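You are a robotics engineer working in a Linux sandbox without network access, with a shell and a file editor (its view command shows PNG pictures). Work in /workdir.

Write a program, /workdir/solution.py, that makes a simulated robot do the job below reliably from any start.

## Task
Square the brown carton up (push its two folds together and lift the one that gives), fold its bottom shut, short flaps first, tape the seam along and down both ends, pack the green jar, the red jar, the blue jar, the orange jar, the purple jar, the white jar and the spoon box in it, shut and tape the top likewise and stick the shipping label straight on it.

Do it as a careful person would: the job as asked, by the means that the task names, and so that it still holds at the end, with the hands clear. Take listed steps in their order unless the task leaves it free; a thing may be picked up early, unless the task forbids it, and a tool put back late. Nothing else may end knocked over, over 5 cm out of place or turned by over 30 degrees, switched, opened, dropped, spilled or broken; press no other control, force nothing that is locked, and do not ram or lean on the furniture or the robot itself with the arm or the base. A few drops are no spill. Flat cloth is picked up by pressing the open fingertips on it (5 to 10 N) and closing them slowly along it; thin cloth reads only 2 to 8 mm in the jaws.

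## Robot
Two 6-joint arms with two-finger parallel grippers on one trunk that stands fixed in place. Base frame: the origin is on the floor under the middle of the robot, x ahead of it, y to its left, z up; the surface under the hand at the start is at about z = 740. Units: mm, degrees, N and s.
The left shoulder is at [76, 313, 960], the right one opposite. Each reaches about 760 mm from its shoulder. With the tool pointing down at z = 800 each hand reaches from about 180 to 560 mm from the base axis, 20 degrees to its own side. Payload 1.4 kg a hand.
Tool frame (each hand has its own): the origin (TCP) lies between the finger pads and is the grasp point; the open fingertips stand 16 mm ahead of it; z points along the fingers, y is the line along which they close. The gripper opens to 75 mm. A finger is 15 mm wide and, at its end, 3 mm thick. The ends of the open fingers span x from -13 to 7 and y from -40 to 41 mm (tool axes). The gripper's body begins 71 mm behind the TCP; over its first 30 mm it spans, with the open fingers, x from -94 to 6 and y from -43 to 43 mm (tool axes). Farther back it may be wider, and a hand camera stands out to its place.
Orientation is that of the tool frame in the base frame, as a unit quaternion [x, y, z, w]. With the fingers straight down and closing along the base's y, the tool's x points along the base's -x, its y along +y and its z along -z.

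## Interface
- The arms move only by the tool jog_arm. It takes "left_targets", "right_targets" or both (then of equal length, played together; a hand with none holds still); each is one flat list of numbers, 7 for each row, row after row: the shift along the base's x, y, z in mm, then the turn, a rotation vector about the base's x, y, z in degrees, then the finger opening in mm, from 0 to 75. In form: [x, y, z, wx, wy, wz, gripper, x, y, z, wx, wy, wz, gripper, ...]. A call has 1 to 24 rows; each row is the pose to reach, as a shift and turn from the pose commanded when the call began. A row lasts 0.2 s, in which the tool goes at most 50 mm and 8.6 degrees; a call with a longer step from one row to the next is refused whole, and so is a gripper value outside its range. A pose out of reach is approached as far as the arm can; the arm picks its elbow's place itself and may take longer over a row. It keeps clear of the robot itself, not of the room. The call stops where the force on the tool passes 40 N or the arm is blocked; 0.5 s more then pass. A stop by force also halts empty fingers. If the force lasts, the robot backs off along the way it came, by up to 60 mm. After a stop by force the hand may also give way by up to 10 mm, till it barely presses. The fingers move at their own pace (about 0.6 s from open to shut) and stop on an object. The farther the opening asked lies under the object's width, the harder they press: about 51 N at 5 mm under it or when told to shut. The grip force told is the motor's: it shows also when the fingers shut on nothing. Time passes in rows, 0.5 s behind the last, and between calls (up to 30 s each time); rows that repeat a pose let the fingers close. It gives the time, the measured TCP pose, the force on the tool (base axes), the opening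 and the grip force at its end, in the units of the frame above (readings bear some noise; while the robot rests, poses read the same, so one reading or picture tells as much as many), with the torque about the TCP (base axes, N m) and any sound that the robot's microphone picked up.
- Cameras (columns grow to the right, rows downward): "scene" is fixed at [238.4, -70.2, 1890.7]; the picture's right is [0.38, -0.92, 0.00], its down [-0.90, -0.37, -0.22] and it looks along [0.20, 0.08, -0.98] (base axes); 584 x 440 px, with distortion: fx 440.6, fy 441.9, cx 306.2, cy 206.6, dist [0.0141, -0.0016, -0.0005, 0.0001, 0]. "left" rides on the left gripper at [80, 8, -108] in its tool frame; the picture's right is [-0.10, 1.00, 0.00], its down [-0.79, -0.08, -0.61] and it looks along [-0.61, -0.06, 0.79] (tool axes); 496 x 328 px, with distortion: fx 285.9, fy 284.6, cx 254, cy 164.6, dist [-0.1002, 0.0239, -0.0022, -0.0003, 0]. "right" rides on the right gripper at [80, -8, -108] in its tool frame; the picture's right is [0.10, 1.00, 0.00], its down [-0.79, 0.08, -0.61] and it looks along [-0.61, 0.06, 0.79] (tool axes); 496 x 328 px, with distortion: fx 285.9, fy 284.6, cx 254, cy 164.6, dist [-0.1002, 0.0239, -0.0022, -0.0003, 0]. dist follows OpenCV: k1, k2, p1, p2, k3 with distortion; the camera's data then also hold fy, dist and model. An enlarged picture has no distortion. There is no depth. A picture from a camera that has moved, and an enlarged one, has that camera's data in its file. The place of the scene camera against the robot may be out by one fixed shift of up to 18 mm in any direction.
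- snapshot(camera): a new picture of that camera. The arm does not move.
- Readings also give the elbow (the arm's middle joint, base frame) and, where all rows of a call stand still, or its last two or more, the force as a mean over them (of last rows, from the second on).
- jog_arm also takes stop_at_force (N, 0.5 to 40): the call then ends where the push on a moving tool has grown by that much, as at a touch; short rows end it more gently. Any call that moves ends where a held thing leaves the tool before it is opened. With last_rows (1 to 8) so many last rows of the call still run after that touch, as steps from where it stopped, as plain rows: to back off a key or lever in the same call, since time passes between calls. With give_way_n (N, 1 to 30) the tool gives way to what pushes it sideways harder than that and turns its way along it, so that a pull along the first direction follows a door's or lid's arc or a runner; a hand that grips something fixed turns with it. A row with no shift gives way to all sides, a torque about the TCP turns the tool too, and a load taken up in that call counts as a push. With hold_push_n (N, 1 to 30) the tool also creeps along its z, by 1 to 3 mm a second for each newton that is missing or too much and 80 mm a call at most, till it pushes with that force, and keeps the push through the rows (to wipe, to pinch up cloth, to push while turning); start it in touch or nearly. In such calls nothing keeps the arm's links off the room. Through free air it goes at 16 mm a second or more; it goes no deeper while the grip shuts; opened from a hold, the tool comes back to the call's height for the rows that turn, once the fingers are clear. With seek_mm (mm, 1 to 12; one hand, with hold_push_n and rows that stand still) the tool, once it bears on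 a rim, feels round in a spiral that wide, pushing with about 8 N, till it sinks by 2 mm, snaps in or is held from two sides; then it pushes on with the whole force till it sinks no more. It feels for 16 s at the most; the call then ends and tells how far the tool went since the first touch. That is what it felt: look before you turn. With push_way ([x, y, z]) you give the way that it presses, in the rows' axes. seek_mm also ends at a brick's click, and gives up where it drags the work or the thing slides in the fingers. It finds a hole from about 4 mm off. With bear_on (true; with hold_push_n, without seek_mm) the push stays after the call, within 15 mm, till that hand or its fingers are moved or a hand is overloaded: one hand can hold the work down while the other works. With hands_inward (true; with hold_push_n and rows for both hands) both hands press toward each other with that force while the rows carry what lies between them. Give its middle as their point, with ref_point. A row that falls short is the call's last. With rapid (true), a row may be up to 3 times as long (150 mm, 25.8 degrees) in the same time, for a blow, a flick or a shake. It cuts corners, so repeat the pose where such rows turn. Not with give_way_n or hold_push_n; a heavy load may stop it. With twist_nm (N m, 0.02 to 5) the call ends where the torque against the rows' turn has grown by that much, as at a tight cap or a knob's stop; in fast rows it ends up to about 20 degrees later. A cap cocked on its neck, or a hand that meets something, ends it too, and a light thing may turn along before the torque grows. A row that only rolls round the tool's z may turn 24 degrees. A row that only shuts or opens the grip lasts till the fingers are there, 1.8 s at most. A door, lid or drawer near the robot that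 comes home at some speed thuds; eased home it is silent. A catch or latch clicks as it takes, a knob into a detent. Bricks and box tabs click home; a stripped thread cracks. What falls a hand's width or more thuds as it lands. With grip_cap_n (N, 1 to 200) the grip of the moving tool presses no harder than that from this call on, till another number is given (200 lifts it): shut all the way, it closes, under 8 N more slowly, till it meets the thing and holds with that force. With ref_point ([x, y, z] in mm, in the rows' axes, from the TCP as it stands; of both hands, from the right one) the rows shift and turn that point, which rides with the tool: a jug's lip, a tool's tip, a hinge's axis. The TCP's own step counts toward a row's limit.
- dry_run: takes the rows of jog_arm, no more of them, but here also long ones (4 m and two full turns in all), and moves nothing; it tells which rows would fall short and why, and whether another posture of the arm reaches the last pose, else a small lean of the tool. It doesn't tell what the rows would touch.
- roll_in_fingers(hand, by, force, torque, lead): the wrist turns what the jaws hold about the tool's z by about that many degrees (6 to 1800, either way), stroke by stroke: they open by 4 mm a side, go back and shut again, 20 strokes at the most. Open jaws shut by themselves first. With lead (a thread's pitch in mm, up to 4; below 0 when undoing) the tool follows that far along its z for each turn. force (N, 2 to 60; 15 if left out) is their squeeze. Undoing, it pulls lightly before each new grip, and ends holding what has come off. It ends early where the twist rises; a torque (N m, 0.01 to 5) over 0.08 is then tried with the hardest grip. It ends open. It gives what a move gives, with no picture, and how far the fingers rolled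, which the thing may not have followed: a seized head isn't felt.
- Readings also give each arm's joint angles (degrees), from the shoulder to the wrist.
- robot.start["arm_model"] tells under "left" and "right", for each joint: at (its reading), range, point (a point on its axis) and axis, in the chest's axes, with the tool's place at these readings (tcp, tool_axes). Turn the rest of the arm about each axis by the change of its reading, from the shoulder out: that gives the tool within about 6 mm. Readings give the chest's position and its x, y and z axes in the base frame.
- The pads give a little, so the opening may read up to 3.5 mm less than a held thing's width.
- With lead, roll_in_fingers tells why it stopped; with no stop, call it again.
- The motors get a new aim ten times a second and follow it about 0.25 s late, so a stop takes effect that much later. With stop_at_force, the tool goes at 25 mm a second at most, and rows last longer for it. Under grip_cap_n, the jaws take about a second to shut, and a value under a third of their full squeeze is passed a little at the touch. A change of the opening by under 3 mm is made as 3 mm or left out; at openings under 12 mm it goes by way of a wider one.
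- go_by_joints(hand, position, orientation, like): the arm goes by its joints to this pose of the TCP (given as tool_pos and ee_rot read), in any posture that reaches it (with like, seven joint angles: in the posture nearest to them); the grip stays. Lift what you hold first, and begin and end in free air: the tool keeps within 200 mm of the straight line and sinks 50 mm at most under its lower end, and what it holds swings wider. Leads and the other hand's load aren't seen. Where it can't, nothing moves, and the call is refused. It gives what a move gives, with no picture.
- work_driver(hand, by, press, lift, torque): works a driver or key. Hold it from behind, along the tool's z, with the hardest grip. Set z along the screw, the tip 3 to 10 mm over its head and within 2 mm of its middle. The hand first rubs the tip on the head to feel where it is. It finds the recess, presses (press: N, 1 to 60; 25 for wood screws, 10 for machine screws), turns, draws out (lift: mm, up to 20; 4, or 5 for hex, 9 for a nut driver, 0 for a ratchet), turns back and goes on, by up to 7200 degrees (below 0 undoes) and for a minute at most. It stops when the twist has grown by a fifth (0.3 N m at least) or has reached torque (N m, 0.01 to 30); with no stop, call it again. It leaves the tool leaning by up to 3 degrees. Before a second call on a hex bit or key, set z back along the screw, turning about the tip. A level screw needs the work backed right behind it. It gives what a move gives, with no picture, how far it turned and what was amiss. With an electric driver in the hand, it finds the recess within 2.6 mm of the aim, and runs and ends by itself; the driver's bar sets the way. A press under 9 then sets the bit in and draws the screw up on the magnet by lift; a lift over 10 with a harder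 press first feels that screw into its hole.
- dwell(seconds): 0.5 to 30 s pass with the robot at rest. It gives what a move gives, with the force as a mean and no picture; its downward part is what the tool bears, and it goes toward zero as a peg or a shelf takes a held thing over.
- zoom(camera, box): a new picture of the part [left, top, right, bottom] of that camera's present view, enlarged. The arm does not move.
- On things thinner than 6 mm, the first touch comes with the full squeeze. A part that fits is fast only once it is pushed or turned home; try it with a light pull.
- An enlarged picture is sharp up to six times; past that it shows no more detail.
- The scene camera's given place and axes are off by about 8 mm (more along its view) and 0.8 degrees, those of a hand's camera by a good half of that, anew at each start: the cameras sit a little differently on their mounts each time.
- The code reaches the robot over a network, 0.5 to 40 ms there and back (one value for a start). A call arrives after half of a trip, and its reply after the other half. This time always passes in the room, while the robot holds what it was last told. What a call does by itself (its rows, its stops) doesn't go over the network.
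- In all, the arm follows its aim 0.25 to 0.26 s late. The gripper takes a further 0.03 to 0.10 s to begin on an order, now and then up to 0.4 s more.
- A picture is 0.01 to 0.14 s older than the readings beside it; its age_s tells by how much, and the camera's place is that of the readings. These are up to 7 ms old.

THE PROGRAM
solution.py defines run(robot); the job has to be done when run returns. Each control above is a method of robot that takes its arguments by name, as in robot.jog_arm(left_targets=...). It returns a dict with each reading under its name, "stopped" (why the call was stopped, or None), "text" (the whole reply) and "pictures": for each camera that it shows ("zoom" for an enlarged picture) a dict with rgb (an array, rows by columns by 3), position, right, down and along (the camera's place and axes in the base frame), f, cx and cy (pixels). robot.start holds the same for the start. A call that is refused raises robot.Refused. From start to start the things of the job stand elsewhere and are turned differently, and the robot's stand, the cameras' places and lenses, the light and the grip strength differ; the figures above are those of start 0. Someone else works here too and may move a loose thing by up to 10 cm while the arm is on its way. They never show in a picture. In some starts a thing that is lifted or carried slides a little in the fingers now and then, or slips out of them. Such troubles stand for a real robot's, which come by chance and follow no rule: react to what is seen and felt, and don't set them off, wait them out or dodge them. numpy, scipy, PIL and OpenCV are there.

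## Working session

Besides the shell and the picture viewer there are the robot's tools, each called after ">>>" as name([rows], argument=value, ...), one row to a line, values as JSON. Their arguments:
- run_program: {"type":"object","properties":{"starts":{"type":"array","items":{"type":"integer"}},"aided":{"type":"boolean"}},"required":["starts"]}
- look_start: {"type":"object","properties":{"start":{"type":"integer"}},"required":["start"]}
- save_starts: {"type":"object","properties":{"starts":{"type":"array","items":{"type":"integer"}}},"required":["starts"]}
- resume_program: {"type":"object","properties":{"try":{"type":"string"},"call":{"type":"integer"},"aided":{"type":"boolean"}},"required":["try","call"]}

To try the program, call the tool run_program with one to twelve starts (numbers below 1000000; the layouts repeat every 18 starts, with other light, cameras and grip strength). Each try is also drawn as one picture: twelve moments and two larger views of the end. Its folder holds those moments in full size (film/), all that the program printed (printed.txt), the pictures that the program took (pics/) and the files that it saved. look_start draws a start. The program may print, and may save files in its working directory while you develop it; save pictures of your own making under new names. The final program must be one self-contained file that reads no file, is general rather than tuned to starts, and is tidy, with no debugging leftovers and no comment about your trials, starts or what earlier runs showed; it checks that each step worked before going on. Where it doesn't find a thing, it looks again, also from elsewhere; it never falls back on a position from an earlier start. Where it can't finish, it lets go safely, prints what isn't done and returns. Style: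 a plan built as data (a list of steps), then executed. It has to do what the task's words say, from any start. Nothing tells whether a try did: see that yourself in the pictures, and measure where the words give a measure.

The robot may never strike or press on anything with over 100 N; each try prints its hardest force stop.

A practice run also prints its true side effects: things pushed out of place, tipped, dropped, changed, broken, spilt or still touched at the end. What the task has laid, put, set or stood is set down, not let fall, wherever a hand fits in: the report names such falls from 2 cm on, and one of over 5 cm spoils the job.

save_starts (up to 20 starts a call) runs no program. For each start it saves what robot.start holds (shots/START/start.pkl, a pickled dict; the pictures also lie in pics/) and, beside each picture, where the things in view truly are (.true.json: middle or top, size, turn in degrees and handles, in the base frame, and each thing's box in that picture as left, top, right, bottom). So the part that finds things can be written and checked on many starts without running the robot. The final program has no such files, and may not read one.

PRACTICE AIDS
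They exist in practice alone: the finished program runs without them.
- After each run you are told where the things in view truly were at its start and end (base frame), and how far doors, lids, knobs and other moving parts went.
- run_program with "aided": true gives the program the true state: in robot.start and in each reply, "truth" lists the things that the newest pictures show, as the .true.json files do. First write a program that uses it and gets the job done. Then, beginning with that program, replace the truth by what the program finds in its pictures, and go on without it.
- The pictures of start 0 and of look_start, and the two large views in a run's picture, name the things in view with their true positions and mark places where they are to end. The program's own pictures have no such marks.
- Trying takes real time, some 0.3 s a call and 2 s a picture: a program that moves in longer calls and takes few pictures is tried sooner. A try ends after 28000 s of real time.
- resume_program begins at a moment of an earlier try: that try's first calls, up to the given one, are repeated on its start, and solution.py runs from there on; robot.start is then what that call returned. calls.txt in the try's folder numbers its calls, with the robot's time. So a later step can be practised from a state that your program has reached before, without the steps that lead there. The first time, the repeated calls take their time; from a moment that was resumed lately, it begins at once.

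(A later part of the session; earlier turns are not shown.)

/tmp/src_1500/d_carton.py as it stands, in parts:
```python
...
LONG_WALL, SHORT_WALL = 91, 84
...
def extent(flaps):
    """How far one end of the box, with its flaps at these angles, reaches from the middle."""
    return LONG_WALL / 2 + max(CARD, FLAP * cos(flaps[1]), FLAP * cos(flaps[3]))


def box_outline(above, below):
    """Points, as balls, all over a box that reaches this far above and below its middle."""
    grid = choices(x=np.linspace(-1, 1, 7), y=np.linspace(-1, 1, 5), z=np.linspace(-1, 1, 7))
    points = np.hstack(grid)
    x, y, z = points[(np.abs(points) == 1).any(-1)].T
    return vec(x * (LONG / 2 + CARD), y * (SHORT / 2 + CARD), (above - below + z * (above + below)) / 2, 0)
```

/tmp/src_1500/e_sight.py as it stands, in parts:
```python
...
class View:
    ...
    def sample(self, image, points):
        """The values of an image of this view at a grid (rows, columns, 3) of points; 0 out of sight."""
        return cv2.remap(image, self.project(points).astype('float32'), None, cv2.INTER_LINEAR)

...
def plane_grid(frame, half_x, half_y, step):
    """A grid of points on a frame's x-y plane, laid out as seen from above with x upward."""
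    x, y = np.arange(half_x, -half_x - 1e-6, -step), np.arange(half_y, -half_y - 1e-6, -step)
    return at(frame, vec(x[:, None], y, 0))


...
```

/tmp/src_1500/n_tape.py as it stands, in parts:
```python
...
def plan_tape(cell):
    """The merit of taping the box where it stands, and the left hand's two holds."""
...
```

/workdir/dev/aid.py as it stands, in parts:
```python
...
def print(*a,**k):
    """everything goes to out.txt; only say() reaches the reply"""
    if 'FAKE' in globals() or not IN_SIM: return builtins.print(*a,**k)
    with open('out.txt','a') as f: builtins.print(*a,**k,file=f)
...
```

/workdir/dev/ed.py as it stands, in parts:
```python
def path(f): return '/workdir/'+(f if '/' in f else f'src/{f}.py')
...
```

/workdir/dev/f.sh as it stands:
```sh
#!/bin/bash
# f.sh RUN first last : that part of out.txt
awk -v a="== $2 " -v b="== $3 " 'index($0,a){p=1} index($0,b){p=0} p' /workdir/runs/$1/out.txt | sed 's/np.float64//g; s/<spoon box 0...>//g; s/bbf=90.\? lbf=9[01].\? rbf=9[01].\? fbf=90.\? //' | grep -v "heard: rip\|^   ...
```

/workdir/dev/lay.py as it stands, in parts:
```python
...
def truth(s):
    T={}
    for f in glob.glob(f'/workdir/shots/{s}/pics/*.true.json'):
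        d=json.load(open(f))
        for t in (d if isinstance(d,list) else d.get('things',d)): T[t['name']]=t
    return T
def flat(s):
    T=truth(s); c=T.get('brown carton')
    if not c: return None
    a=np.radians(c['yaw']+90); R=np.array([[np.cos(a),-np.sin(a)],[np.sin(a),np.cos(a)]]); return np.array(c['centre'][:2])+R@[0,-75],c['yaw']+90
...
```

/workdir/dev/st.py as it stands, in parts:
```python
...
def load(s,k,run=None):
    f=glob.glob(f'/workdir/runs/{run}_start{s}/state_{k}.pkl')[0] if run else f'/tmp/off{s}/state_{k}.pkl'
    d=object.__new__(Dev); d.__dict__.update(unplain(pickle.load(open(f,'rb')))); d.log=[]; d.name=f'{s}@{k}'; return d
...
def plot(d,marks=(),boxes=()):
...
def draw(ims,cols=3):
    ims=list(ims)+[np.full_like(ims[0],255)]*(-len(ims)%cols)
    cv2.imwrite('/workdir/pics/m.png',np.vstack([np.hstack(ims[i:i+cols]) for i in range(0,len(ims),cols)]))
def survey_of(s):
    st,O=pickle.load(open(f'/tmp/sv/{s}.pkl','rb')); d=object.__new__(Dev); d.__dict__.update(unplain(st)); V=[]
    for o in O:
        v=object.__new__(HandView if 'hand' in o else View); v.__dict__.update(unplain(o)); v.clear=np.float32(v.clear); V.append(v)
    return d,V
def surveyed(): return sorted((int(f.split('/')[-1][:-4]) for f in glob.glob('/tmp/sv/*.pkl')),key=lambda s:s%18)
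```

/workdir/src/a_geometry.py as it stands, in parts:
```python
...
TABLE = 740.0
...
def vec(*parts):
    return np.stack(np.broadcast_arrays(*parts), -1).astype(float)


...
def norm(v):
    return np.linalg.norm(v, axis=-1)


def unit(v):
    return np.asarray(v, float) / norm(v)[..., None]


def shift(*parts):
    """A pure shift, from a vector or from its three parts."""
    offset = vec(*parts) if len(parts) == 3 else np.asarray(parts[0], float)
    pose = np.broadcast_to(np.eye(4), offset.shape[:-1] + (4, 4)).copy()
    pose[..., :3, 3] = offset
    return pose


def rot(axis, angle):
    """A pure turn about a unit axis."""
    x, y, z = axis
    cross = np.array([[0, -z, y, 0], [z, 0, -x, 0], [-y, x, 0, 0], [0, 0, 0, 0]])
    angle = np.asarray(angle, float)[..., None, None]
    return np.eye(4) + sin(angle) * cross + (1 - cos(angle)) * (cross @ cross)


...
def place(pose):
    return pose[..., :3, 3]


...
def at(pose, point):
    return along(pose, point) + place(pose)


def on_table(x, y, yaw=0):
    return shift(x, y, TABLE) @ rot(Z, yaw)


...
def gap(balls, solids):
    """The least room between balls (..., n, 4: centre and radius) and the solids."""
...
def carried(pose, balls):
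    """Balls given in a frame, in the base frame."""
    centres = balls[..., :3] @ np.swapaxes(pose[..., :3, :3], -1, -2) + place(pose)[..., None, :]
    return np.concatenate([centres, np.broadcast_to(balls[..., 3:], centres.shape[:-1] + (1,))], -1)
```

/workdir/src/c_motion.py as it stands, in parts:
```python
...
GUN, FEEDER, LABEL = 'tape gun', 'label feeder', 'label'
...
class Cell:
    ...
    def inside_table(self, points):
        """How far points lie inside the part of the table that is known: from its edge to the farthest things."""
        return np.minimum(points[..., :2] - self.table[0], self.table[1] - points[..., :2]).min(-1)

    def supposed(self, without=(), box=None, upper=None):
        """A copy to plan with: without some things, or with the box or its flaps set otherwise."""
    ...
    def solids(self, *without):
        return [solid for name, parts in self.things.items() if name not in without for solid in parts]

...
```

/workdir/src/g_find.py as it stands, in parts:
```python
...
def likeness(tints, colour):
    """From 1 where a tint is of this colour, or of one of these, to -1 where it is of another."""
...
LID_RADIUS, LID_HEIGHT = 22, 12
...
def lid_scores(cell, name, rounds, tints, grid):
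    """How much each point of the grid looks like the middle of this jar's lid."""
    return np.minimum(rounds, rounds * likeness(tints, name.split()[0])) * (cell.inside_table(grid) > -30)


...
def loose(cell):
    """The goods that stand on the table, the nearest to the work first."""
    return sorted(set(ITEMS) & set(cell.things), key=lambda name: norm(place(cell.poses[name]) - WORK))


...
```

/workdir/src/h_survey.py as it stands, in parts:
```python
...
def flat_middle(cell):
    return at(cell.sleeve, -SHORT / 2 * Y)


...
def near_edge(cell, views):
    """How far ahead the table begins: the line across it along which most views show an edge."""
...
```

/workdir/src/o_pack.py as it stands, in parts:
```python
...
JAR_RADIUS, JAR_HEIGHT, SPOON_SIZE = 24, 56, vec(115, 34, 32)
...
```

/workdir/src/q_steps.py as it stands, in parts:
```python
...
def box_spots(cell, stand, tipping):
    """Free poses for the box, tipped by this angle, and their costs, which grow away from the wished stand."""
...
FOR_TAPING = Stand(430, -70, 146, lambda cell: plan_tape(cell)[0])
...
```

View /workdir/pics/m.png

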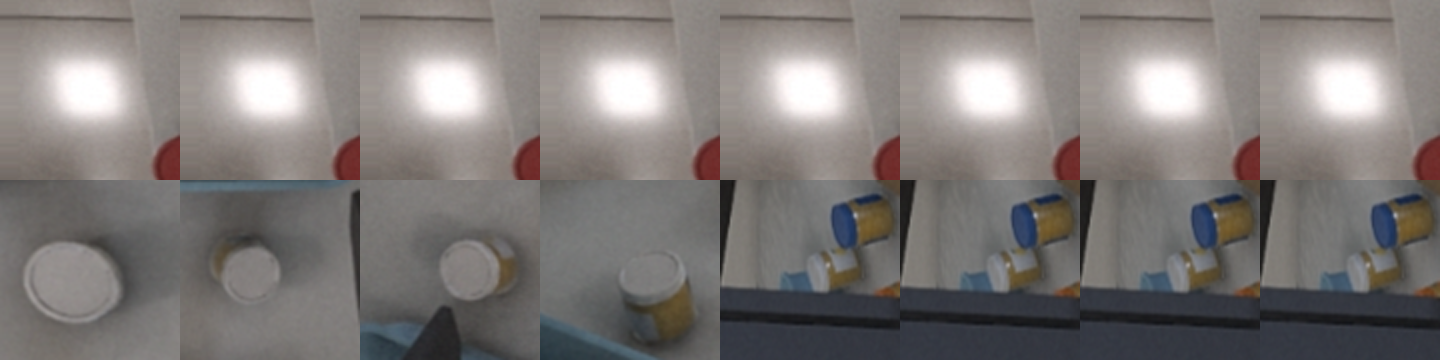

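```bash
cd /workdir; cat > /tmp/a.py <<'E'
import sys; sys.path.insert(0,'/workdir/dev')
from st import *
def maps(views, grid, step, soft):
    span = np.arange(-(26 // step), 26 // step + 1) * step
    offsets = span + 1j * span[:, None]
    ring = np.exp(-((np.abs(offsets) - LID_RADIUS) / max(1, step)) ** 2 + 2j * np.angle(offsets))
    ring, disc = ring / np.abs(ring).sum(), np.float32(np.abs(offsets) < 15)
    rounds, tints, weights, sauce, sw = 0, 0, 1e-6, 0, 0.02
    for view in views:
        T=view.tints()
        image, seen = view.sample(T * np.float32([1, 1, 4]), grid), view.sample(view.clear, grid) > 0.99
        down, right = np.gradient(image, step, axis=(0, 1))
        edges = ((right + 1j * down) ** 2).sum(-1)
        edges = seen * edges / (np.abs(edges) + soft ** 2)
        up=unit(place(view.pose) - grid)
        weight = cv2.filter2D(np.float32(seen), -1, np.abs(ring)) ** 4 * up[..., 2] ** 4
        rounds = rounds + weight * (cv2.filter2D(edges.real, -1, ring.real) + cv2.filter2D(edges.imag, -1, ring.imag))
        tints = tints + weight[..., None] * cv2.filter2D(image, -1, disc / disc.sum()) * vec(1, 1, 0.25)
        weights = weights + weight
        L=np.float32(np.maximum(0,likeness(T,'sauce')))*view.clear
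        side=np.array([grid+at(rot(Z,a),unit(up*(X+Y)))*23-h*Z for a in(-40,0,40) for h in (22,48)])
        w=np.mean([view.sample(view.clear,p) for p in side],0)*(up[...,2]*norm(up[...,:2]))**2
        sauce=sauce+(up[...,2]*norm(up[...,:2]))**2*np.mean([view.sample(L,p) for p in side],0); sw=sw+w
    return rounds / np.maximum(weights, 0.2), tints / weights[..., None], sauce/sw, weights
for s in surveyed():
    d,V=survey_of(s); V=[v for v in V if hasattr(v,'hand')]
    middle=flat_middle(d); d.table=np.array([(near_edge(d,V), middle[1] - 200),(place(d.board)[0] + 120, middle[1] + 540)])
    grid = plane_grid(on_table(*d.table.mean(0)) @ shift(0, 0, JAR_HEIGHT), 320, 400, 2)
    T=np.array(d.truth['white jar']['centre'])[:2]; near=norm(grid[...,:2]-T)<22
    r,t,sa,w=maps(V,grid,2,0.02); sc=lid_scores(d,'white jar',r,t,grid)
    o=f'{s%18} {s}'
    for b in (0,1):
        x=sc*(1+b*sa); i=np.where(near,x,-9).argmax(); j=np.where(~near,x,-9).argmax()
        o+=f' | true {x.flat[i]:.2f} (s {sa.flat[i]:.2f} w {w.flat[i]:.1f}) false {x.flat[j]:.2f} (s {sa.flat[j]:.2f} w {w.flat[j]:.1f})'
    print(o)
E
time python3 /tmp/a.py
```

```text
0 36 | true 0.67 (s 0.05 w 3.2) false 0.24 (s 0.26 w 1.7) | true 0.70 (s 0.05 w 3.2) false 0.31 (s 0.26 w 1.7)
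0 72 | true 0.71 (s 0.02 w 3.1) false 0.17 (s 0.05 w 1.6) | true 0.72 (s 0.02 w 3.1) false 0.21 (s 0.43 w 2.3)
0 54 | true 0.64 (s 0.02 w 2.5) false 0.18 (s 0.04 w 1.7) | true 0.65 (s 0.02 w 2.5) false 0.23 (s 0.52 w 1.9)
1 73 | true 0.50 (s 0.02 w 3.0) false 0.15 (s 0.00 w 0.9) | true 0.52 (s 0.05 w 3.0) false 0.16 (s 0.11 w 1.5)
2 20 | true 0.53 (s 0.33 w 3.3) false 0.28 (s 0.00 w 0.9) | true 0.71 (s 0.33 w 3.3) false 0.28 (s 0.00 w 0.9)
2 56 | true 0.53 (s 0.24 w 3.3) false 0.21 (s 0.00 w 1.1) | true 0.66 (s 0.24 w 3.3) false 0.21 (s 0.00 w 1.1)
3 39 | true 0.65 (s 0.16 w 3.1) false 0.49 (s 0.00 w 0.7) | true 0.76 (s 0.18 w 3.1) false 0.49 (s 0.00 w 0.7)
3 75 | true 0.66 (s 0.17 w 2.9) false 0.48 (s 0.00 w 0.7) | true 0.77 (s 0.26 w 2.8) false 0.48 (s 0.00 w 0.7)
3 57 | true 0.64 (s 0.15 w 2.8) false 0.62 (s 0.00 w 0.7) | true 0.73 (s 0.15 w 2.8) false 0.62 (s 0.00 w 0.7)
4 76 | true 0.71 (s 0.10 w 2.3) false 0.25 (s 0.00 w 1.1) | true 0.78 (s 0.10 w 2.3) false 0.25 (s 0.00 w 1.1)
5 59 | true 0.59 (s 0.25 w 1.8) false 0.22 (s 0.17 w 2.6) | true 0.75 (s 0.28 w 1.8) false 0.27 (s 0.20 w 2.5)
5 23 | true 0.62 (s 0.22 w 2.2) false 0.21 (s 0.19 w 2.2) | true 0.76 (s 0.26 w 2.2) false 0.25 (s 0.19 w 2.2)
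6 24 | true 0.64 (s 0.01 w 1.8) false 0.27 (s 0.00 w 2.3) | true 0.65 (s 0.01 w 1.8) false 0.27 (s 0.00 w 2.3)
7 25 | true 0.54 (s 0.13 w 4.0) false 0.30 (s 0.12 w 4.0) | true 0.63 (s 0.22 w 4.0) false 0.34 (s 0.12 w 4.0)
7 61 | true 0.60 (s 0.13 w 3.1) false 0.35 (s 0.18 w 3.2) | true 0.68 (s 0.13 w 3.1) false 0.41 (s 0.18 w 3.2)
8 26 | true 0.70 (s 0.09 w 2.7) false 0.41 (s 0.00 w 0.6) | true 0.77 (s 0.09 w 2.7) false 0.41 (s 0.00 w 0.6)
8 62 | true 0.71 (s 0.10 w 2.5) false 0.51 (s 0.00 w 0.7) | true 0.78 (s 0.10 w 2.5) false 0.51 (s 0.00 w 0.7)
9 81 | true 0.70 (s 0.00 w 2.7) false 0.52 (s 0.00 w 0.7) | true 0.71 (s 0.00 w 2.7) false 0.52 (s 0.00 w 0.7)
10 82 | true 0.66 (s 0.00 w 4.0) false 0.65 (s 0.00 w 1.3) | true 0.66 (s 0.00 w 4.0) false 0.65 (s 0.00 w 1.3)
11 83 | true 0.56 (s 0.16 w 1.9) false 0.63 (s 0.00 w 0.7) | true 0.65 (s 0.18 w 1.9) false 0.63 (s 0.00 w 0.7)
12 66 | true 0.53 (s 0.02 w 4.4) false 0.36 (s 0.00 w 1.1) | true 0.55 (s 0.06 w 4.4) false 0.36 (s 0.00 w 1.1)
14 86 | true 0.60 (s 0.06 w 2.7) false 0.21 (s 0.00 w 3.0) | true 0.64 (s 0.06 w 2.7) false 0.22 (s 0.00 w 3.0)
15 87 | true 0.55 (s 0.18 w 2.7) false 0.24 (s 0.00 w 0.6) | true 0.65 (s 0.20 w 2.8) false 0.24 (s 0.00 w 0.6)
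15 51 | true 0.58 (s 0.23 w 3.3) false 0.24 (s 0.00 w 0.7) | true 0.71 (s 0.23 w 3.3) false 0.30 (s 0.25 w 1.6)
15 69 | true 0.59 (s 0.23 w 5.4) false 0.22 (s 0.03 w 1.6) | true 0.72 (s 0.23 w 5.4) false 0.23 (s 0.03 w 1.6)
16 88 | true 0.63 (s 0.00 w 3.0) false 0.19 (s 0.01 w 1.5) | true 0.63 (s 0.00 w 3.0) false 0.21 (s 0.22 w 2.0)
16 70 | true 0.60 (s 0.05 w 2.3) false 0.28 (s 0.09 w 1.9) | true 0.63 (s 0.05 w 2.3) false 0.31 (s 0.09 w 1.9)
16 34 | true 0.52 (s 0.00 w 3.3) false 0.22 (s 0.01 w 2.5) | true 0.53 (s 0.03 w 3.2) false 0.23 (s 0.18 w 1.9)
17 35 | true 0.68 (s 0.24 w 1.5) false 0.26 (s 0.00 w 1.0) | true 0.87 (s 0.32 w 1.6) false 0.29 (s 0.16 w 0.8)
17 71 | true 0.75 (s 0.27 w 2.7) false 0.54 (s 0.00 w 0.8) | true 0.95 (s 0.27 w 2.7) false 0.54 (s 0.00 w 0.8)
real	7m3.362s
user	7m8.717s
sys	0m9.031s
```

```bash
cd /workdir; W=250 dev/f.sh 069_start86 5 7 | head -40; grep "^   at " runs/069_start86/out.txt | sort | uniq -c | cut -c1-250; cat src/n_tape.py
```

```text
== 5 fold the bottom shut [call 282 t=459 real 538 cpu 62 mem 268]
flaps [(1.97), (1.97)]
strayed 0     before lw=88 rw=88 [362 -20 861] y-89 t90
[287] pushed |L p[435 107 852] e[-1 6 -1] F[ 1.8  1.2 -4.9] w62 |R p[442 -147 853] e[-0 -6 -0] F[ 2.2 -1.3 -6.3] w62
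     lw=88 rw=88 lbf=160 rbf=160 [363 -19 861] y-90 t90
<box 0.60 skew 2><box 0.57 skew 2><box 0.57 skew 2><box 0.57 skew 2>seen [89 -1 86 -1]   box [440 -20 860] [90] err [3 1 0] yaw 0.5     lw=88 rw=88 lbf=90 rbf=90 [363 -19 861] y-90 t90
flaps [(1.71), (1.99)]
strayed 0     before lw=88 rw=88? lbf=90 rbf=90 [363 -19 861] y-90 t90
[305] pushed |L p[453 -12 910] e[-1 9 -5] F[-0.4 -1.9 -8.7] w0 |R p[423 -20 908] e[-3 0 -5] F[ 2.4  0.3 -9.7] w0
     lw=88 rw=88? [364 -21 861] y-86 t90
<box 0.61 skew 2><box 0.61 skew 2><box 0.62 skew 2><box 0.61 skew 2>seen [89 51 88 46]   box [440 -18 860] [94] err [4 -1 0] yaw -0.0     lw=87 rw=87 bbf=49? lbf=90 rbf=90 fbf=49 [365 -21 861] y-86 t90
== 6 tape the bottom [call 318 t=559 real 674 cpu 79 mem 268]
stand -inf -inf
tape the bottom: there is no room for the hands
     lw=87 rw=87 bbf=49? lbf=90 rbf=90 fbf=49 [365 -21 861] y-86 t90
<box 0.63 skew 2>seen [87 50 88 46]   box [440 -18 860] [94] err [3 -1 0] yaw -0.0     lw=87 rw=87 bbf=49? lbf=90 rbf=90 fbf=49 [365 -21 861] y-86 t90
stand -inf -inf
tape the bottom: there is no room for the hands
     lw=87 rw=87 bbf=49? lbf=90 rbf=90 fbf=49 [365 -21 861] y-86 t90
<box 0.62 skew 2>seen [88 50 88 46]   box [440 -18 860] [94] err [3 -1 0] yaw -0.0     lw=87 rw=87 bbf=49? lbf=90 rbf=90 fbf=49 [365 -21 861] y-86 t90
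stand -inf -inf
tape the bottom: there is no room for the hands
     lw=87 rw=87 bbf=49? lbf=90 rbf=90 fbf=49 [365 -21 861] y-86 t90
<box 0.63 skew 2>seen [90 51 88 46]   box [440 -18 860] [94] err [4 -2 0] yaw -0.0     lw=87 rw=87 bbf=49? lbf=90 rbf=90 fbf=49 [365 -21 861] y-86 t90
stand -inf -inf
tape the bottom: there is no room for the hands
     lw=87 rw=87 bbf=49? lbf=90 rbf=90 fbf=49 [365 -21 861] y-86 t90
<box 0.62 skew 2>seen [88 51 88 46]   box [440 -18 860] [94] err [3 -1 0] yaw -0.0     lw=87 rw=87 bbf=49? lbf=90 rbf=90 fbf=49 [365 -21 861] y-86 t90
stand -inf -inf
tape the bottom: there is no room for the hands
     lw=87 rw=87 bbf=49? lbf=90 rbf=90 fbf=49 [365 -21 861] y-86 t90
<box 0.62 skew 2>seen [88 50 88 46]   box [440 -18 860] [94] err [3 -1 0] yaw -0.0     lw=87 rw=87 bbf=49? lbf=90 rbf=90 fbf=49 [365 -21 861] y-86 t90
stand -inf -inf
tape the bottom: there is no room for the hands
     lw=87 rw=87 bbf=49? lbf=90 rbf=90 fbf=49 [365 -21 861] y-86 t90
memory 268 cpu 167
      1    at expect:31 < best:726 < by_way_of:2837 < stand_box:2868 < tape_seam:2969 < attempt:3104 [318]
      1    at expect:31 < best:726 < by_way_of:2837 < stand_box:2868 < tape_seam:2969 < attempt:3104 [332]
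      1    at expect:31 < best:726 < by_way_of:2837 < stand_box:2868 < tape_seam:2969 < attempt:3104 [346]
      1    at expect:31 < best:726 < by_way_of:2837 < stand_box:2868 < tape_seam:2969 < attempt:3104 [360]
      1    at expect:31 < best:726 < by_way_of:2837 < stand_box:2868 < tape_seam:2969 < attempt:3104 [374]
      1    at expect:31 < best:726 < by_way_of:2837 < stand_box:2868 < tape_seam:2969 < attempt:3104 [388]
# ---------------------------------------------------------------------------------------------
# The tape gun. Its frame lies in the middle of the handle, x toward the roller, and z is up
# while it lies on the table.
# ---------------------------------------------------------------------------------------------

GUN_LEVEL, HANDLE_WIDTH = 29, 22
ROLLER = vec(235, -32, 0)
GUN_BALLS = np.array([(x, 0, 0, 17) for x in (-42, -15, 15, 45)]
                     + [(128.7 + 34 * cos(a), 28.3 + 34 * sin(a), z, 21) for a in range(0, 360, 45) for z in (-9, 9)]
                     + [(x, y, z, 10) for x, y in ((80, -15), (150, -22), (195, -25), (222, -15), (235, -32))
                        for z in (-19, 17)])


def gun_solids(gun):
    return [block(gun, (-58, -11, -GUN_LEVEL), (75, 11, 18)), drum(gun @ shift(128.7, 28.3, -GUN_LEVEL), 54, 60),
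            block(gun, (150, -45, -GUN_LEVEL), (248, 10, 26))]


def gun_grasp(turned, lean, reach=30):
    """The tool's pose on the handle; `turned` puts the hand's camera on the roller's side."""
    return shift(reach, 0, -19) @ rot(Y, -np.asarray(lean)) @ rot(Z, 180 * turned) @ DOWN @ shift(0, 0, -TIP)


TAPE_GRASP, TURN_GRASP = gun_grasp(1, 20), gun_grasp(0, 0)


# The stations of a strip up one end, along the seam and down the other end: the roller's way along
# the seam and its height over the lid, the handle's elevation, and the push along and upward.
# At the corners the push turns later than the way, or the roller would be caught under them.
TAPE_WAY = np.array([
    (-151, -40, 92, 0, 0), (-126, -52, 92, 0, 0), (-126, -52, 92, 7, 0), (-126, -45, 92, 7, 2.5),
    (-126, -15, 90, 6.5, 2.5), (-126, -5, 90, 5, 2.5), (-120, 8, 90, 4.5, 2), (-104, 13, 90, 2.5, 0),
    (-98, 12.5, 90, 2, -7), (-55, 12.5, 90, 1.5, -7.5), (-5, 12.5, 88, 1.5, -7.5), (30, 12.5, 72, 1.5, -7.5),
    (65, 12.5, 54, 1.5, -7.5), (98, 12.5, 46, 1.5, -7), (106, 12.5, 45, 2, -5), (124, 4, 43, 2, -3.5),
    (128, -10, 41, 0, -2.5), (126, -12, 40, -7, -2), (126, -52, 40, -7, -2), (134, -52, 66, -4, 0),
    (161, -42, 66, 0, 0), (165, 20, 66, 0, 0)])
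STUCK, CLIMBED, TACKED, CROSSED, ROUNDED, DOWN_END, CUT = 2, 7, 10, 12, 16, 18, 19
ON_FIRST_END = -117


def tape_way(seam):
    """The gun's poses and pushes at the stations; `seam` lies on the shut flaps, x the way of travel."""
    way, up, raised, ahead, upward = TAPE_WAY.T
    guns = seam @ shift(way, 0, up) @ rot(Y, 180 - raised) @ rot(X, -90) @ shift(-ROLLER)
    return guns, along(seam, vec(ahead, 0, upward))


def gun_lifts(grasps):
    """Ways down onto the handle for these tool poses."""
    return shift(0, 0, vec(70, 40, 20, 0)) @ grasps


def gun_access(cell, gun, grasp):
    """The merit of taking or laying the gun at this pose with this grasp."""
    room = gap(carried(gun, GUN_BALLS), cell.solids('table', GUN))
    joint, free = cell.room('right', gun_lifts(gun @ grasp)[None], 50, without=[GUN])
    return float(merit(joint[0], min(free[0], 2 * room)))


def parking_spots(cell):
    """Where the gun can be laid so that the hand can take it both ways round, the best first."""
    c = choices(turn=range(30, 100, 10), x=range(-90, 91, 30), y=range(-120, 61, 20))
    spots = cell.gun_home @ shift(c.x, c.y, 0) @ rot(Z, c.turn)
    room = gap(carried(spots[:, 0], GUN_BALLS), cell.solids('table', GUN))
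    overhang = np.maximum(0, 50 - cell.inside_table(at(spots[:, 0], (128.7, 28.3, 0))))
    cost = 1 - np.clip(room / 30, 0, 1) + overhang / 20 + (np.hypot(c.x, c.y + 120) / 500 + c.turn / 400).ravel()
    ways = np.concatenate([gun_lifts(spots @ grasp) for grasp in (TURN_GRASP, TAPE_GRASP)], 1)
    return [spots[option.number, 0]
            for option in cell.options('right', ways, 50, np.where(room > 8, cost, np.inf), without=[GUN])]


def take_gun(cell, grasp):
    gun = cell.poses[GUN]
    cell.travel('right', gun_lifts(gun @ grasp)[0], 50)
    found = gun_search(cell)([take_view(cell, 'right')], gun, 0)
    print('gun check', found.sure, I(place(found.pose) - place(gun)))  #dbg
    expect(found.sure and norm(place(found.pose - gun)) < 10, 'the tape gun is no longer where it was')
    pick_up(cell, 'right', Load(GUN, gun_lifts(gun @ grasp), 50, grasp, HANDLE_WIDTH, 4.6, vec(120, 12, 0), GUN_BALLS))


def lay_gun(cell, gun):
    way = gun_lifts(gun @ cell.arms['right'].load.grasp)
    cell.travel('right', way[0])
    put_down(cell, 'right', way, 50, way[:1])


def park_gun(cell, suits=lambda pose: 0):
    """Turns the gun on the table; of the best spots it takes the one that `suits` most."""
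    spots = parking_spots(cell)[:30]
    spot = best(*((suits(spot) - number / 100, spot) for number, spot in enumerate(spots)))
    print('park', len(spots), I(place(spot)), I(heading(spot)))  #dbg
    take_gun(cell, TURN_GRASP)
    lay_gun(cell, spot)
    find_gun(cell)


def lid(box):
    """The frame in the middle of the shut upper flaps, x along the seam toward the left hand."""
    return box @ rot(Z, 90 * sides_by_hand(box, SHORT_FLAPS)['left']) @ shift(0, 0, LONG_WALL / 2 + CARD)


def lid_solid(seam):
    return block(seam, (-LONG / 2 - CARD, -SHORT / 2 - CARD, -LONG_WALL), (LONG / 2 + CARD, SHORT / 2 + CARD, 0))


# Fingertips coming down on the lid: their heights and, where each takes one of the long flaps,
# their opening and the force that the flaps need.
DESCENT, SPREAD, FLAP_SPRINGS = vec(75, 38, 25, 12, 0), vec(66, 66, 54, 46, 42), vec(0, 0, 4, 8, 11)


def press_options(cell, hand, seam, spots, opening, others, count=1):
    """The best ways for fingertips to come down on one of these spots of the lid, clear of the other arm's balls."""
    shut = not np.any(opening)
    c = choices(spot=range(len(spots)), spin=range(0, 360, 30 if shut else 180), lean=range(-60, 61, 15),
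                tilt=range(-60, 61, 20) if shut else (0,))
    x, y = np.array(spots, float)[c.spot.astype(int)].transpose(2, 0, 1)
    poses = seam @ shift(x, y, DESCENT) @ rot(X, c.tilt) @ rot(Y, c.lean) @ rot(Z, c.spin) @ DOWN @ shift(-1, 0, -TIP)
    kept = []
    for option in cell.options(hand, poses, opening, np.hypot(c.lean, c.tilt) / 150, without=['carton'],
                               touched=[lid_solid(seam)]):
        if len(kept) >= count and option.merit < kept[count - 1].merit:
            break
        apart = arms_apart(others[::2, None], arm_balls(hand, option.way[::4], np.max(opening))).min()
        if apart > 8:
            kept.append(option._replace(merit=option.merit - max(0, 0.9 - apart / 35)))
            kept.sort(key=lambda option: -option.merit)
    return kept[:count]


def bear_down(cell, hand, option, force, springs=(0, 0, 0, 0, 0)):
    """From the start of a way, comes down on the lid, which resists with the forces `springs`, and stays there."""
    aims = [Aim(pose, opening, -spring * Z) for pose, opening, spring in zip(option.way, option.opening, springs)]
    cell.move(speed=10, **{hand: [*aims, Aim(None, None, -0.8 * force * Z)]})
    cell.press(hand, -Z, force, most=8)
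    cell.st('borne', [hand])  #dbg
    expect(norm(at(cell.arms[hand].pose - option.way[-1], TIP * Z)) < 32, f'the {hand} hand slid off the lid')


def let_up(cell, hand, sideways=0 * Z):
    pose = cell.arms[hand].aim
    cell.move(speed=12, **{hand: [Aim(None), Aim(shift(0, 0, 12) @ pose), Aim(shift(sideways + 60 * Z) @ pose)]})


def plan_tape(cell):
    """The merit of taping the box where it stands, and the left hand's two holds."""
    arm, seam = cell.arms['right'], lid(cell.box)
    guns, _ = tape_way(seam)
    poses = guns @ TAPE_GRASP
    balls = np.concatenate([arm_balls('right', poses, HANDLE_WIDTH), carried(guns, GUN_BALLS)], -2)
    joints = arm.joints_for(poses)
    score = merit(joint_room(joints).min(), min(gap(balls, cell.solids('carton', GUN)).min(),
                                                arm.trunk_room(joints).min()))
    if np.isfinite(score):
        first = press_options(cell, 'left', seam, [(72, 0), (86, 0)], SPREAD, balls[:TACKED + 1])
        second = press_options(cell, 'left', seam, [(x, -55) for x in (-70, -25, 25)], 0, balls[CROSSED:])
        if first and second:
            return weakest(score, first[0].merit, second[0].merit), (first[0], second[0])
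    return -np.inf, None


def tape(cell):
    """Runs a strip over the seam with the gun in the right hand, feeling for the box's two ends.

    The left hand holds the flaps shut till the strip does, then the box, and takes up the roller's push.
    """
    left, right, start = cell.arms['left'], cell.arms['right'], cell.box
    first, second = best(plan_tape(cell))
    ahead = along(lid(start), X)
    print('tape', [o.merit.round(2) for o in (first, second)])  #dbg

    def roll(station, end, share=0, speed=8, hold=1):
        seam = lid(cell.box)
        guns, pushes = (part[station + 1:end + 1] for part in tape_way(seam))
        ways = {'right': [Aim(gun @ TAPE_GRASP, None, push) for gun, push in zip(guns, pushes)]}
        if share:
            ways['left'] = [Aim(None, None, left.force * Z - share * (push @ ahead) * ahead) for push in pushes]
        cell.move(speed=speed, hold=hold, **ways)
        tape_rep(cell, seam, end, 230 * (end in (TACKED, DOWN_END, CUT)))  #dbg
        return at(inv(seam) @ right.pose, right.contact)

    cell.travel('left', first.way[0], first.opening[0])
    expect_unmoved(cell)
    bear_down(cell, 'left', first, 21, FLAP_SPRINGS * (cell.upper != SHUT))
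    cell.or_else = [cell.supposed()]
    cell.set_box(upper=SHUT)
    cell.travel('right', tape_way(lid(start))[0][0] @ TAPE_GRASP)
    held_rep(cell, 'right', 'at start')  #dbg
    right.contact, cell.sounds = at(inv(TAPE_GRASP), ROLLER), ''
    slid = roll(-1, STUCK, 0.7, speed=10, hold=4)[0] - ON_FIRST_END
    if abs(slid) > 10:
        cell.set_box(shift(slid * ahead) @ cell.box)
        roll(STUCK - 1, STUCK, 0.7, hold=4)
    roll(STUCK, CLIMBED, 0.7, speed=7)
    cell.catch_up('right', Z)
    expect('rip' in cell.sounds, 'the tape did not stick')
    roll(CLIMBED, TACKED, 0.7)
    cell.or_else = []
    let_up(cell, 'left', 40 * ahead)
    cell.go_home('left')
    roll(TACKED, CROSSED, speed=9)
    second = second._replace(way=shift(place(cell.box - start)) @ second.way)
    cell.travel('left', second.way[0], 0)
    bear_down(cell, 'left', second, 16)
    for station in (CROSSED, *[ROUNDED - 3] * 4):
        if roll(station, ROUNDED, 0.6)[2] < -3:
            break
        cell.set_box(shift(14 * ahead) @ cell.box)
    cell.catch_up('right', -Z)
    for station in (ROUNDED, DOWN_END - 1, DOWN_END - 1):
        depth = -roll(station, DOWN_END, 0.6)[2]
        roll(DOWN_END, CUT, 0.6)
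        if 'snap' in cell.sounds:
            break
        cell.set_box(shift(-4 * ahead) @ cell.box)
    roll(CUT, CUT + 1, 0.6)
    let_up(cell, 'left')
    cell.go_home('left')
    roll(CUT + 1, CUT + 2, speed=15)
    right.contact = TIP * Z
    expect('snap' in cell.sounds, 'the tape was not cut')
    expect(depth > 36, 'the tape did not go down the far end')
    cell.taped.add(cell.bottom_up)


def tape_shows(cell):
    """Whether the last views show a strip that lies on both flaps all along the seam."""
    grid, shown = at(lid(cell.box), vec(np.arange(-100, 101, 10)[:, None], vec(-47, -9, 9, 47), 0)), False
    for view in (cell.scene, *cell.views):
        brown, clear = view.sample(view.tints(), grid)[..., :2].sum(-1), view.sample(view.clear, grid) > 0.99
        shown = shown | (brown[:, 1:3] - brown[:, ::3] > 0.25) & clear[:, 1:3] & clear[:, ::3]
    print('tape shows', shown.mean(0) * 100)  #dbg
    return shown.mean(0).min() > 0.7
```

```bash
cd /workdir; cat > /tmp/a.py <<'E'
import sys; sys.path.insert(0,'/workdir/dev')
from st import *
d=load(86,6,'069'); e=d.supposed(loose(d))
spots,costs=box_spots(e,FOR_TAPING,0); print(len(spots))
t=time.time(); R=[]
for x in range(380,521,20):
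  for y in range(-160,61,20):
    for yaw in (106,114,122,130,138,146,154,162):
        B=on_table(x,y,yaw)@shift(0,0,place(d.box)[2]-TABLE); c=e.supposed(box=B)
        room=gap(carried(B,box_outline(extent(d.upper),extent(d.lower))),e.solids('table','carton'))
        over=8-e.inside_table(carried(B,box_outline(LONG_WALL/2,LONG_WALL/2))).min()
        if room<-30 or over>90: continue
        g=gap(carried(B,box_outline(extent(d.upper),extent(d.lower))),e.solids('table','carton',GUN))
        if g<5: continue
        m=plan_tape(c)[0]
        if np.isfinite(m): R.append((round(m,2),x,y,yaw,round(room),round(g),round(over)))
print(time.time()-t,len(R)); R.sort(reverse=True)
for r in R[:40]: print(*r,end=' | ')
draw([plot(d,boxes=[on_table(*r[1:4]) for r in R[:3]])],1)
E
python3 /tmp/a.py; cat src/d_carton.py | head -70
```

```text
461
126.19791984558105 122
1.97 420 0 154 117 128 72 | 1.97 420 -20 154 102 128 72 | 1.97 420 -40 154 88 128 72 | 1.96 420 -60 154 75 128 72 | 1.96 420 -80 154 64 128 72 | 1.96 420 -100 154 50 128 72 | 1.96 400 -60 162 85 112 88 | 1.95 440 -20 154 89 148 52 | 1.95 440 -40 154 74 148 52 | 1.95 440 -40 146 80 146 54 | 1.95 440 -60 146 68 146 54 | 1.95 440 -80 146 58 146 54 | 1.95 420 20 154 128 128 72 | 1.95 420 -40 146 96 126 74 | 1.95 420 -60 146 81 126 74 | 1.95 420 -80 146 61 126 74 | 1.95 420 -100 146 41 126 74 | 1.95 420 -120 154 30 128 72 | 1.95 420 -120 146 21 126 74 | 1.95 420 -140 154 10 118 72 | 1.95 400 -80 162 73 112 88 | 1.94 460 -40 146 66 166 34 | 1.94 460 -60 146 52 166 34 | 1.94 460 -80 146 41 166 34 | 1.94 440 0 154 106 148 52 | 1.94 440 -60 154 59 148 52 | 1.94 440 -100 146 42 146 54 | 1.94 440 -120 146 22 130 54 | 1.94 420 -100 138 35 127 73 | 1.94 420 -120 138 15 127 73 | 1.94 420 -140 146 1 115 74 | 1.94 420 -160 146 -3 97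 74 | 1.93 460 -100 146 31 147 34 | 1.93 460 -120 146 18 128 34 | 1.93 440 -140 146 2 110 54 | 1.93 440 -160 146 -4 90 54 | 1.93 420 -140 138 -5 118 73 | 1.93 420 -160 138 -1 101 73 | 1.92 460 -140 146 2 108 34 | 1.92 440 20 154 123 148 52 | # ---------------------------------------------------------------------------------------------
# The carton's shape
# ---------------------------------------------------------------------------------------------

LONG, SHORT, CARD, FLAP = 220, 150, 3.5, 75
LONG_WALL, SHORT_WALL = 91, 84
HALF_FLAT = LONG_WALL / 2 + FLAP
FLAT_HEIGHT, FLAT_ANGLE, OVERFOLD = 12.5, 2, 134
CREASE_TORQUE = 1.55
SHORT_FLAPS, LONG_FLAPS = (0, 2), (1, 3)
UPRIGHT, SHUT = (0, 0, 0, 0), (90, 90, 90, 90)
LYING = shift(0, 0, SHORT / 2 + CARD) @ rot(Z, 90) @ rot(X, 90)


def right_fold(angle):
    """The rising fold of a sleeve that lies on a long wall, whose middle is the origin."""
    return vec(0, -LONG / 2 - SHORT * cos(angle), CARD + SHORT * sin(angle))


def sleeve_solids(base, angle):
    """The four sides, flaps included, of a lying sleeve that is opened by this angle."""
    low, top = base @ shift(0, -LONG / 2, CARD), base @ shift(right_fold(angle))
    across = shift(0, LONG, 0)
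    return [block(low, (-HALF_FLAT, 0, -CARD), (HALF_FLAT, LONG, 0)),
            block(top, (-HALF_FLAT, 0, 0), (HALF_FLAT, LONG, CARD)),
            block(low @ rot(X, -angle), (-HALF_FLAT, -SHORT, -CARD), (HALF_FLAT, 0, 0)),
            block(low @ across @ rot(X, -angle), (-HALF_FLAT, -SHORT, 0), (HALF_FLAT, 0, CARD))]


def hinge(box, side):
    """The frame of an upper flap's crease: x along it, y inward, z along the unfolded flap.

    A box's frame lies in its middle, x along the seam, z up; side 0 is the one at +x.
    """
    out, up = (SHORT, LONG_WALL) if side in LONG_FLAPS else (LONG, SHORT_WALL)
    return box @ rot(Z, 90 * side) @ shift(out / 2, 0, up / 2) @ rot(Z, 90)


def flap_solid(box, side, angle):
    half = (LONG if side in LONG_FLAPS else SHORT) / 2 - CARD
    return block(hinge(box, side) @ rot(X, -np.asarray(angle)), (-half, -CARD, 0), (half, 0, FLAP))


def wall_solid(box, side):
    half, height = (LONG / 2, LONG_WALL) if side in LONG_FLAPS else (SHORT / 2, SHORT_WALL)
    return block(hinge(box, side), (-half, -CARD, -height), (half, 0, 0))


def box_solids(box, upper=UPRIGHT, lower=UPRIGHT):
    return ([flap_solid(box, side, upper[side]) for side in range(4)]
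            + [wall_solid(box, side) for side in range(4)]
            + [flap_solid(box @ rot(X, 180), side, lower[side]) for side in range(4)])


def extent(flaps):
    """How far one end of the box, with its flaps at these angles, reaches from the middle."""
    return LONG_WALL / 2 + max(CARD, FLAP * cos(flaps[1]), FLAP * cos(flaps[3]))


def box_outline(above, below):
    """Points, as balls, all over a box that reaches this far above and below its middle."""
    grid = choices(x=np.linspace(-1, 1, 7), y=np.linspace(-1, 1, 5), z=np.linspace(-1, 1, 7))
    points = np.hstack(grid)
    x, y, z = points[(np.abs(points) == 1).any(-1)].T
    return vec(x * (LONG / 2 + CARD), y * (SHORT / 2 + CARD), (above - below + z * (above + below)) / 2, 0)
```

View /workdir/pics/m.png

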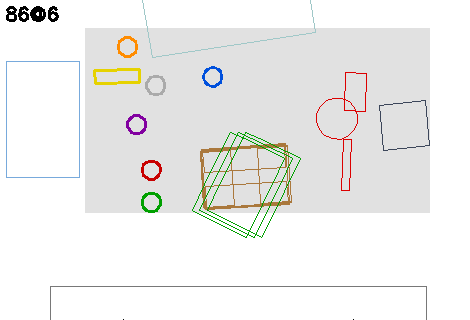

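```bash
cd /workdir; W=230 dev/f.sh 069_start81 4 6 | head -50; ls runs/069_start81/pics | awk -F_ '$1>300 && $1<480' | grep "scene.png" | tr '\n' ' '
```

```text
<box 0.58 skew -0>== 4 stand it bottom up [call 266 t=405 real 466 cpu 49 mem 294]
stand 1.0 1.59
carry [400 60 860] [98] {'left': 0, 'right': 2} [(2.16), (1.89)]
strayed 0 [273] carried |L p[373 168 925] e[1 -5 4] F[ 1.2 -4.   2.2] w0 |R p[407 -51 925] e[2 6 4] F[-2.2  9.2 -0.6] w0
     lw=88 rw=88 [325 49 874] y-81 t77
[275] carried |L p[386 165 901] e[3 -9 9] F[0.6 0.  2. ] w0 |R p[417 -40 904] e[0 15 12] F[-1.   4.5 -1.2] w0
     lw=65 rw=65 [357 62 864] y-65 t89
<box 0.51 skew 22><box 0.17 skew 2><box 0.15 skew -2>seen [2 8 1 4]   box [425 64 860] [113] err [25 -8 0] yaw -2.9     lw=67 rw=67? [357 59 861] y-64 t90
== 5 fold the bottom shut [call 288 t=451 real 524 cpu 57 mem 294]
flaps [(1.41), (1.43)]
strayed 0     before lw=67 rw=67 [357 59 861] y-64 t90
[293] pushed |L p[455 198 892] e[36 28 40] F[-10.4  -6.3  -7.7] w62 |R p[550 -33 884] e[53 -18 32] F[-3.8  4.4 -9. ] w62
     lw=72 rw=72 bbf=-2 lbf=48 rbf=15 rtf=-3 [394 65 864] y-60 t93
<box 0.46 skew 6><box 0.52 skew 6><box 0.46 skew 6><box 0.52 skew 6>seen [94 -7 12 0]   box [399 87 860] [128] err [8 1 0] yaw 0.1     lw=83 rw=83? lbf=29 rbf=14? fbf=-5 [338 45 861] y-52 t90
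fold the bottom shut: the flaps did not go as far as they should
     lw=83 rw=83? lbf=29 rbf=14? fbf=-5 [338 45 861] y-52 t90
<box 0.54 skew 6>seen [31 -2 12 -2]   box [398 87 860] [128] err [8 -0 0] yaw 0.1     lw=83 rw=83? lbf=29 rbf=14? fbf=-5 btf=6? [338 45 861] y-52 t90
flaps [(1.97), (1.94)]
strayed 0     before lw=83 rw=83 lbf=29 rbf=14 fbf=-5 btf=6? [338 45 861] y-52 t90
[324] pushed |L p[312 196 846] e[-12 13 -7] F[-2.7  1.1  3.6] w62 |R p[481 -21 849] e[8 -13 -4] F[ 0.8  1.  -1.8] w62
     lw=87 rw=87 lbf=142 rbf=16 fbf=-5? btf=6? [320 73 861] y-50 t90
<box 0.60 skew 2><box 0.60 skew 2><box 0.60 skew 2><box 0.61 skew 1>seen [76 -2 16 -1]   box [352 147 860] [121] err [2 1 0] yaw 0.1     lw=88 rw=88? lbf=77 rbf=17 fbf=-5 btf=7 [289 108 861] y-59 t90
fold the bottom shut: the flaps did not go as far as they should
     lw=88 rw=88? lbf=77 rbf=17 fbf=-5 btf=7 [289 108 861] y-59 t90
<box 0.58 skew 2>seen [78 -5 14 -1]   box [351 149 860] [121] err [0 1 0] yaw 0.3     lw=88 rw=88? lbf=77 rbf=17 fbf=-5 btf=7 [289 108 861] y-59 t90
flaps [(1.93), (1.97)]
strayed 0     before lw=88 rw=88 lbf=77 rbf=17 fbf=-5 btf=7? [289 108 861] y-59 t90
[355] ['stopped in row 18 (left hand): the force on the tool passed its limit at 42 N (the readings are from after the stop); the commanded pose is now the me']
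fold the bottom shut: stopped in row 18 (left hand): the force on the tool passed its limit at 42 N (the readings are from after the stop); the commanded pose is now the measured one
     lw=87 rw=87 lbf=126 rbf=17? fbf=-4 btf=7? [216 179 857] y-76 t83
renewed left [ 1.9 16.7 -6.3] [ 4.1 -2.8  0.3] [-0.4  1.   0.1] [ 0.2  0.  -0.1]
renewed right [-0.3 -0.8  0.2] [ 0.1  0.1 -0.2] [ 0.1 -0.3  0.1] [ 0.1  0.1 -0.1]
<box 0.61 skew 2><box 0.59 skew 4><box 0.56 skew 3><box 0.60 skew 1><box 0.62 skew 3><box 0.62 skew 3><box 0.61 skew 4><box 0.61 skew 3>seen [78 -4 16 1]   box [272 223 860] [95] err [2 -1 -4] yaw -0.4     lw=87 rw=87? lbf=78 rbf=
flaps [(1.32), (1.97)]
strayed 0     before lw=87 rw=87 lbf=78 rbf=17 fbf=-3 btf=7? ltf=2 [202 218 856] y-85 t88
[383] ['stopped in row 15 (left hand): the force on the tool passed its limit at 60 N (the readings are from after the stop); the commanded pose is now the me']
fold the bottom shut: stopped in row 15 (left hand): the force on the tool passed its limit at 60 N (the readings are from after the stop); the commanded pose is now the measured one
     lw=87 rw=87 lbf=122 rbf=17 fbf=-3 btf=7? ltf=2? [202 265 855] y-91 t86
renewed left [ 2.   8.1 -9.8] [3.1 0.1 0.4] [ 1.   0.4 -0.4] [ 0.  -0.2  0.1]
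renewed right [ 0.9  3.8 -0. ] [ 0.4  0.1 -0.1] [ 0.5 -0.6  0.1] [ 0.2  0.1 -0.1]
<box 0.65 skew 2><box 0.64 skew 3><box 0.65 skew 2><box 0.64 skew 3>seen [76 -6 16 1]   box [270 266 860] [85] err [4 -1 -4] yaw 0.1     lw=87 rw=87? lbf=78 rbf=17 fbf=-3 btf=7? ltf=2? [200 275 856] y-95 t88
flaps [(1.97), (1.95)]
strayed 0     before lw=87 rw=87 lbf=78 rbf=17 fbf=-3 btf=7? ltf=2? [200 275 856] y-95 t88
[404] pushed |L p[282 395 858] e[-0 9 5] F[ 11.9  -3.6 -29.5] w62 |R p[255 117 842] e[-6 -28 -11] F[-0.2 -0.3  1.1] w62
     lw=82 rw=87? lbf=162 rbf=17? fbf=-3 btf=7? ltf=3 [235 340 878] y-84 t90
fold the bottom shut: the left camera cannot get there
     lw=87 rw=87? lbf=100 rbf=17 btf=7? ltf=3? [226 329 857] y-91 t88
fold the bottom shut: the left camera cannot get there
     lw=87 rw=87? lbf=100 rbf=17 btf=7? ltf=3? [226 329 857] y-91 t88
memory 294 cpu 105
308_scene.png 311_scene.png 313_scene.png 317_scene.png 329_scene.png 332_scene.png 336_scene.png 345_scene.png 350_scene.png 361_scene.png 363_scene.png 367_scene.png 376_scene.png 381_scene.png 392_scene.png 394_scene.png 401_scene.png 421_scene.png 423_scene.png 431_scene.png 442_scene.png 444_scene.png 448_scene.png 449_scene.png 454_scene.png 455_scene.png 
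```

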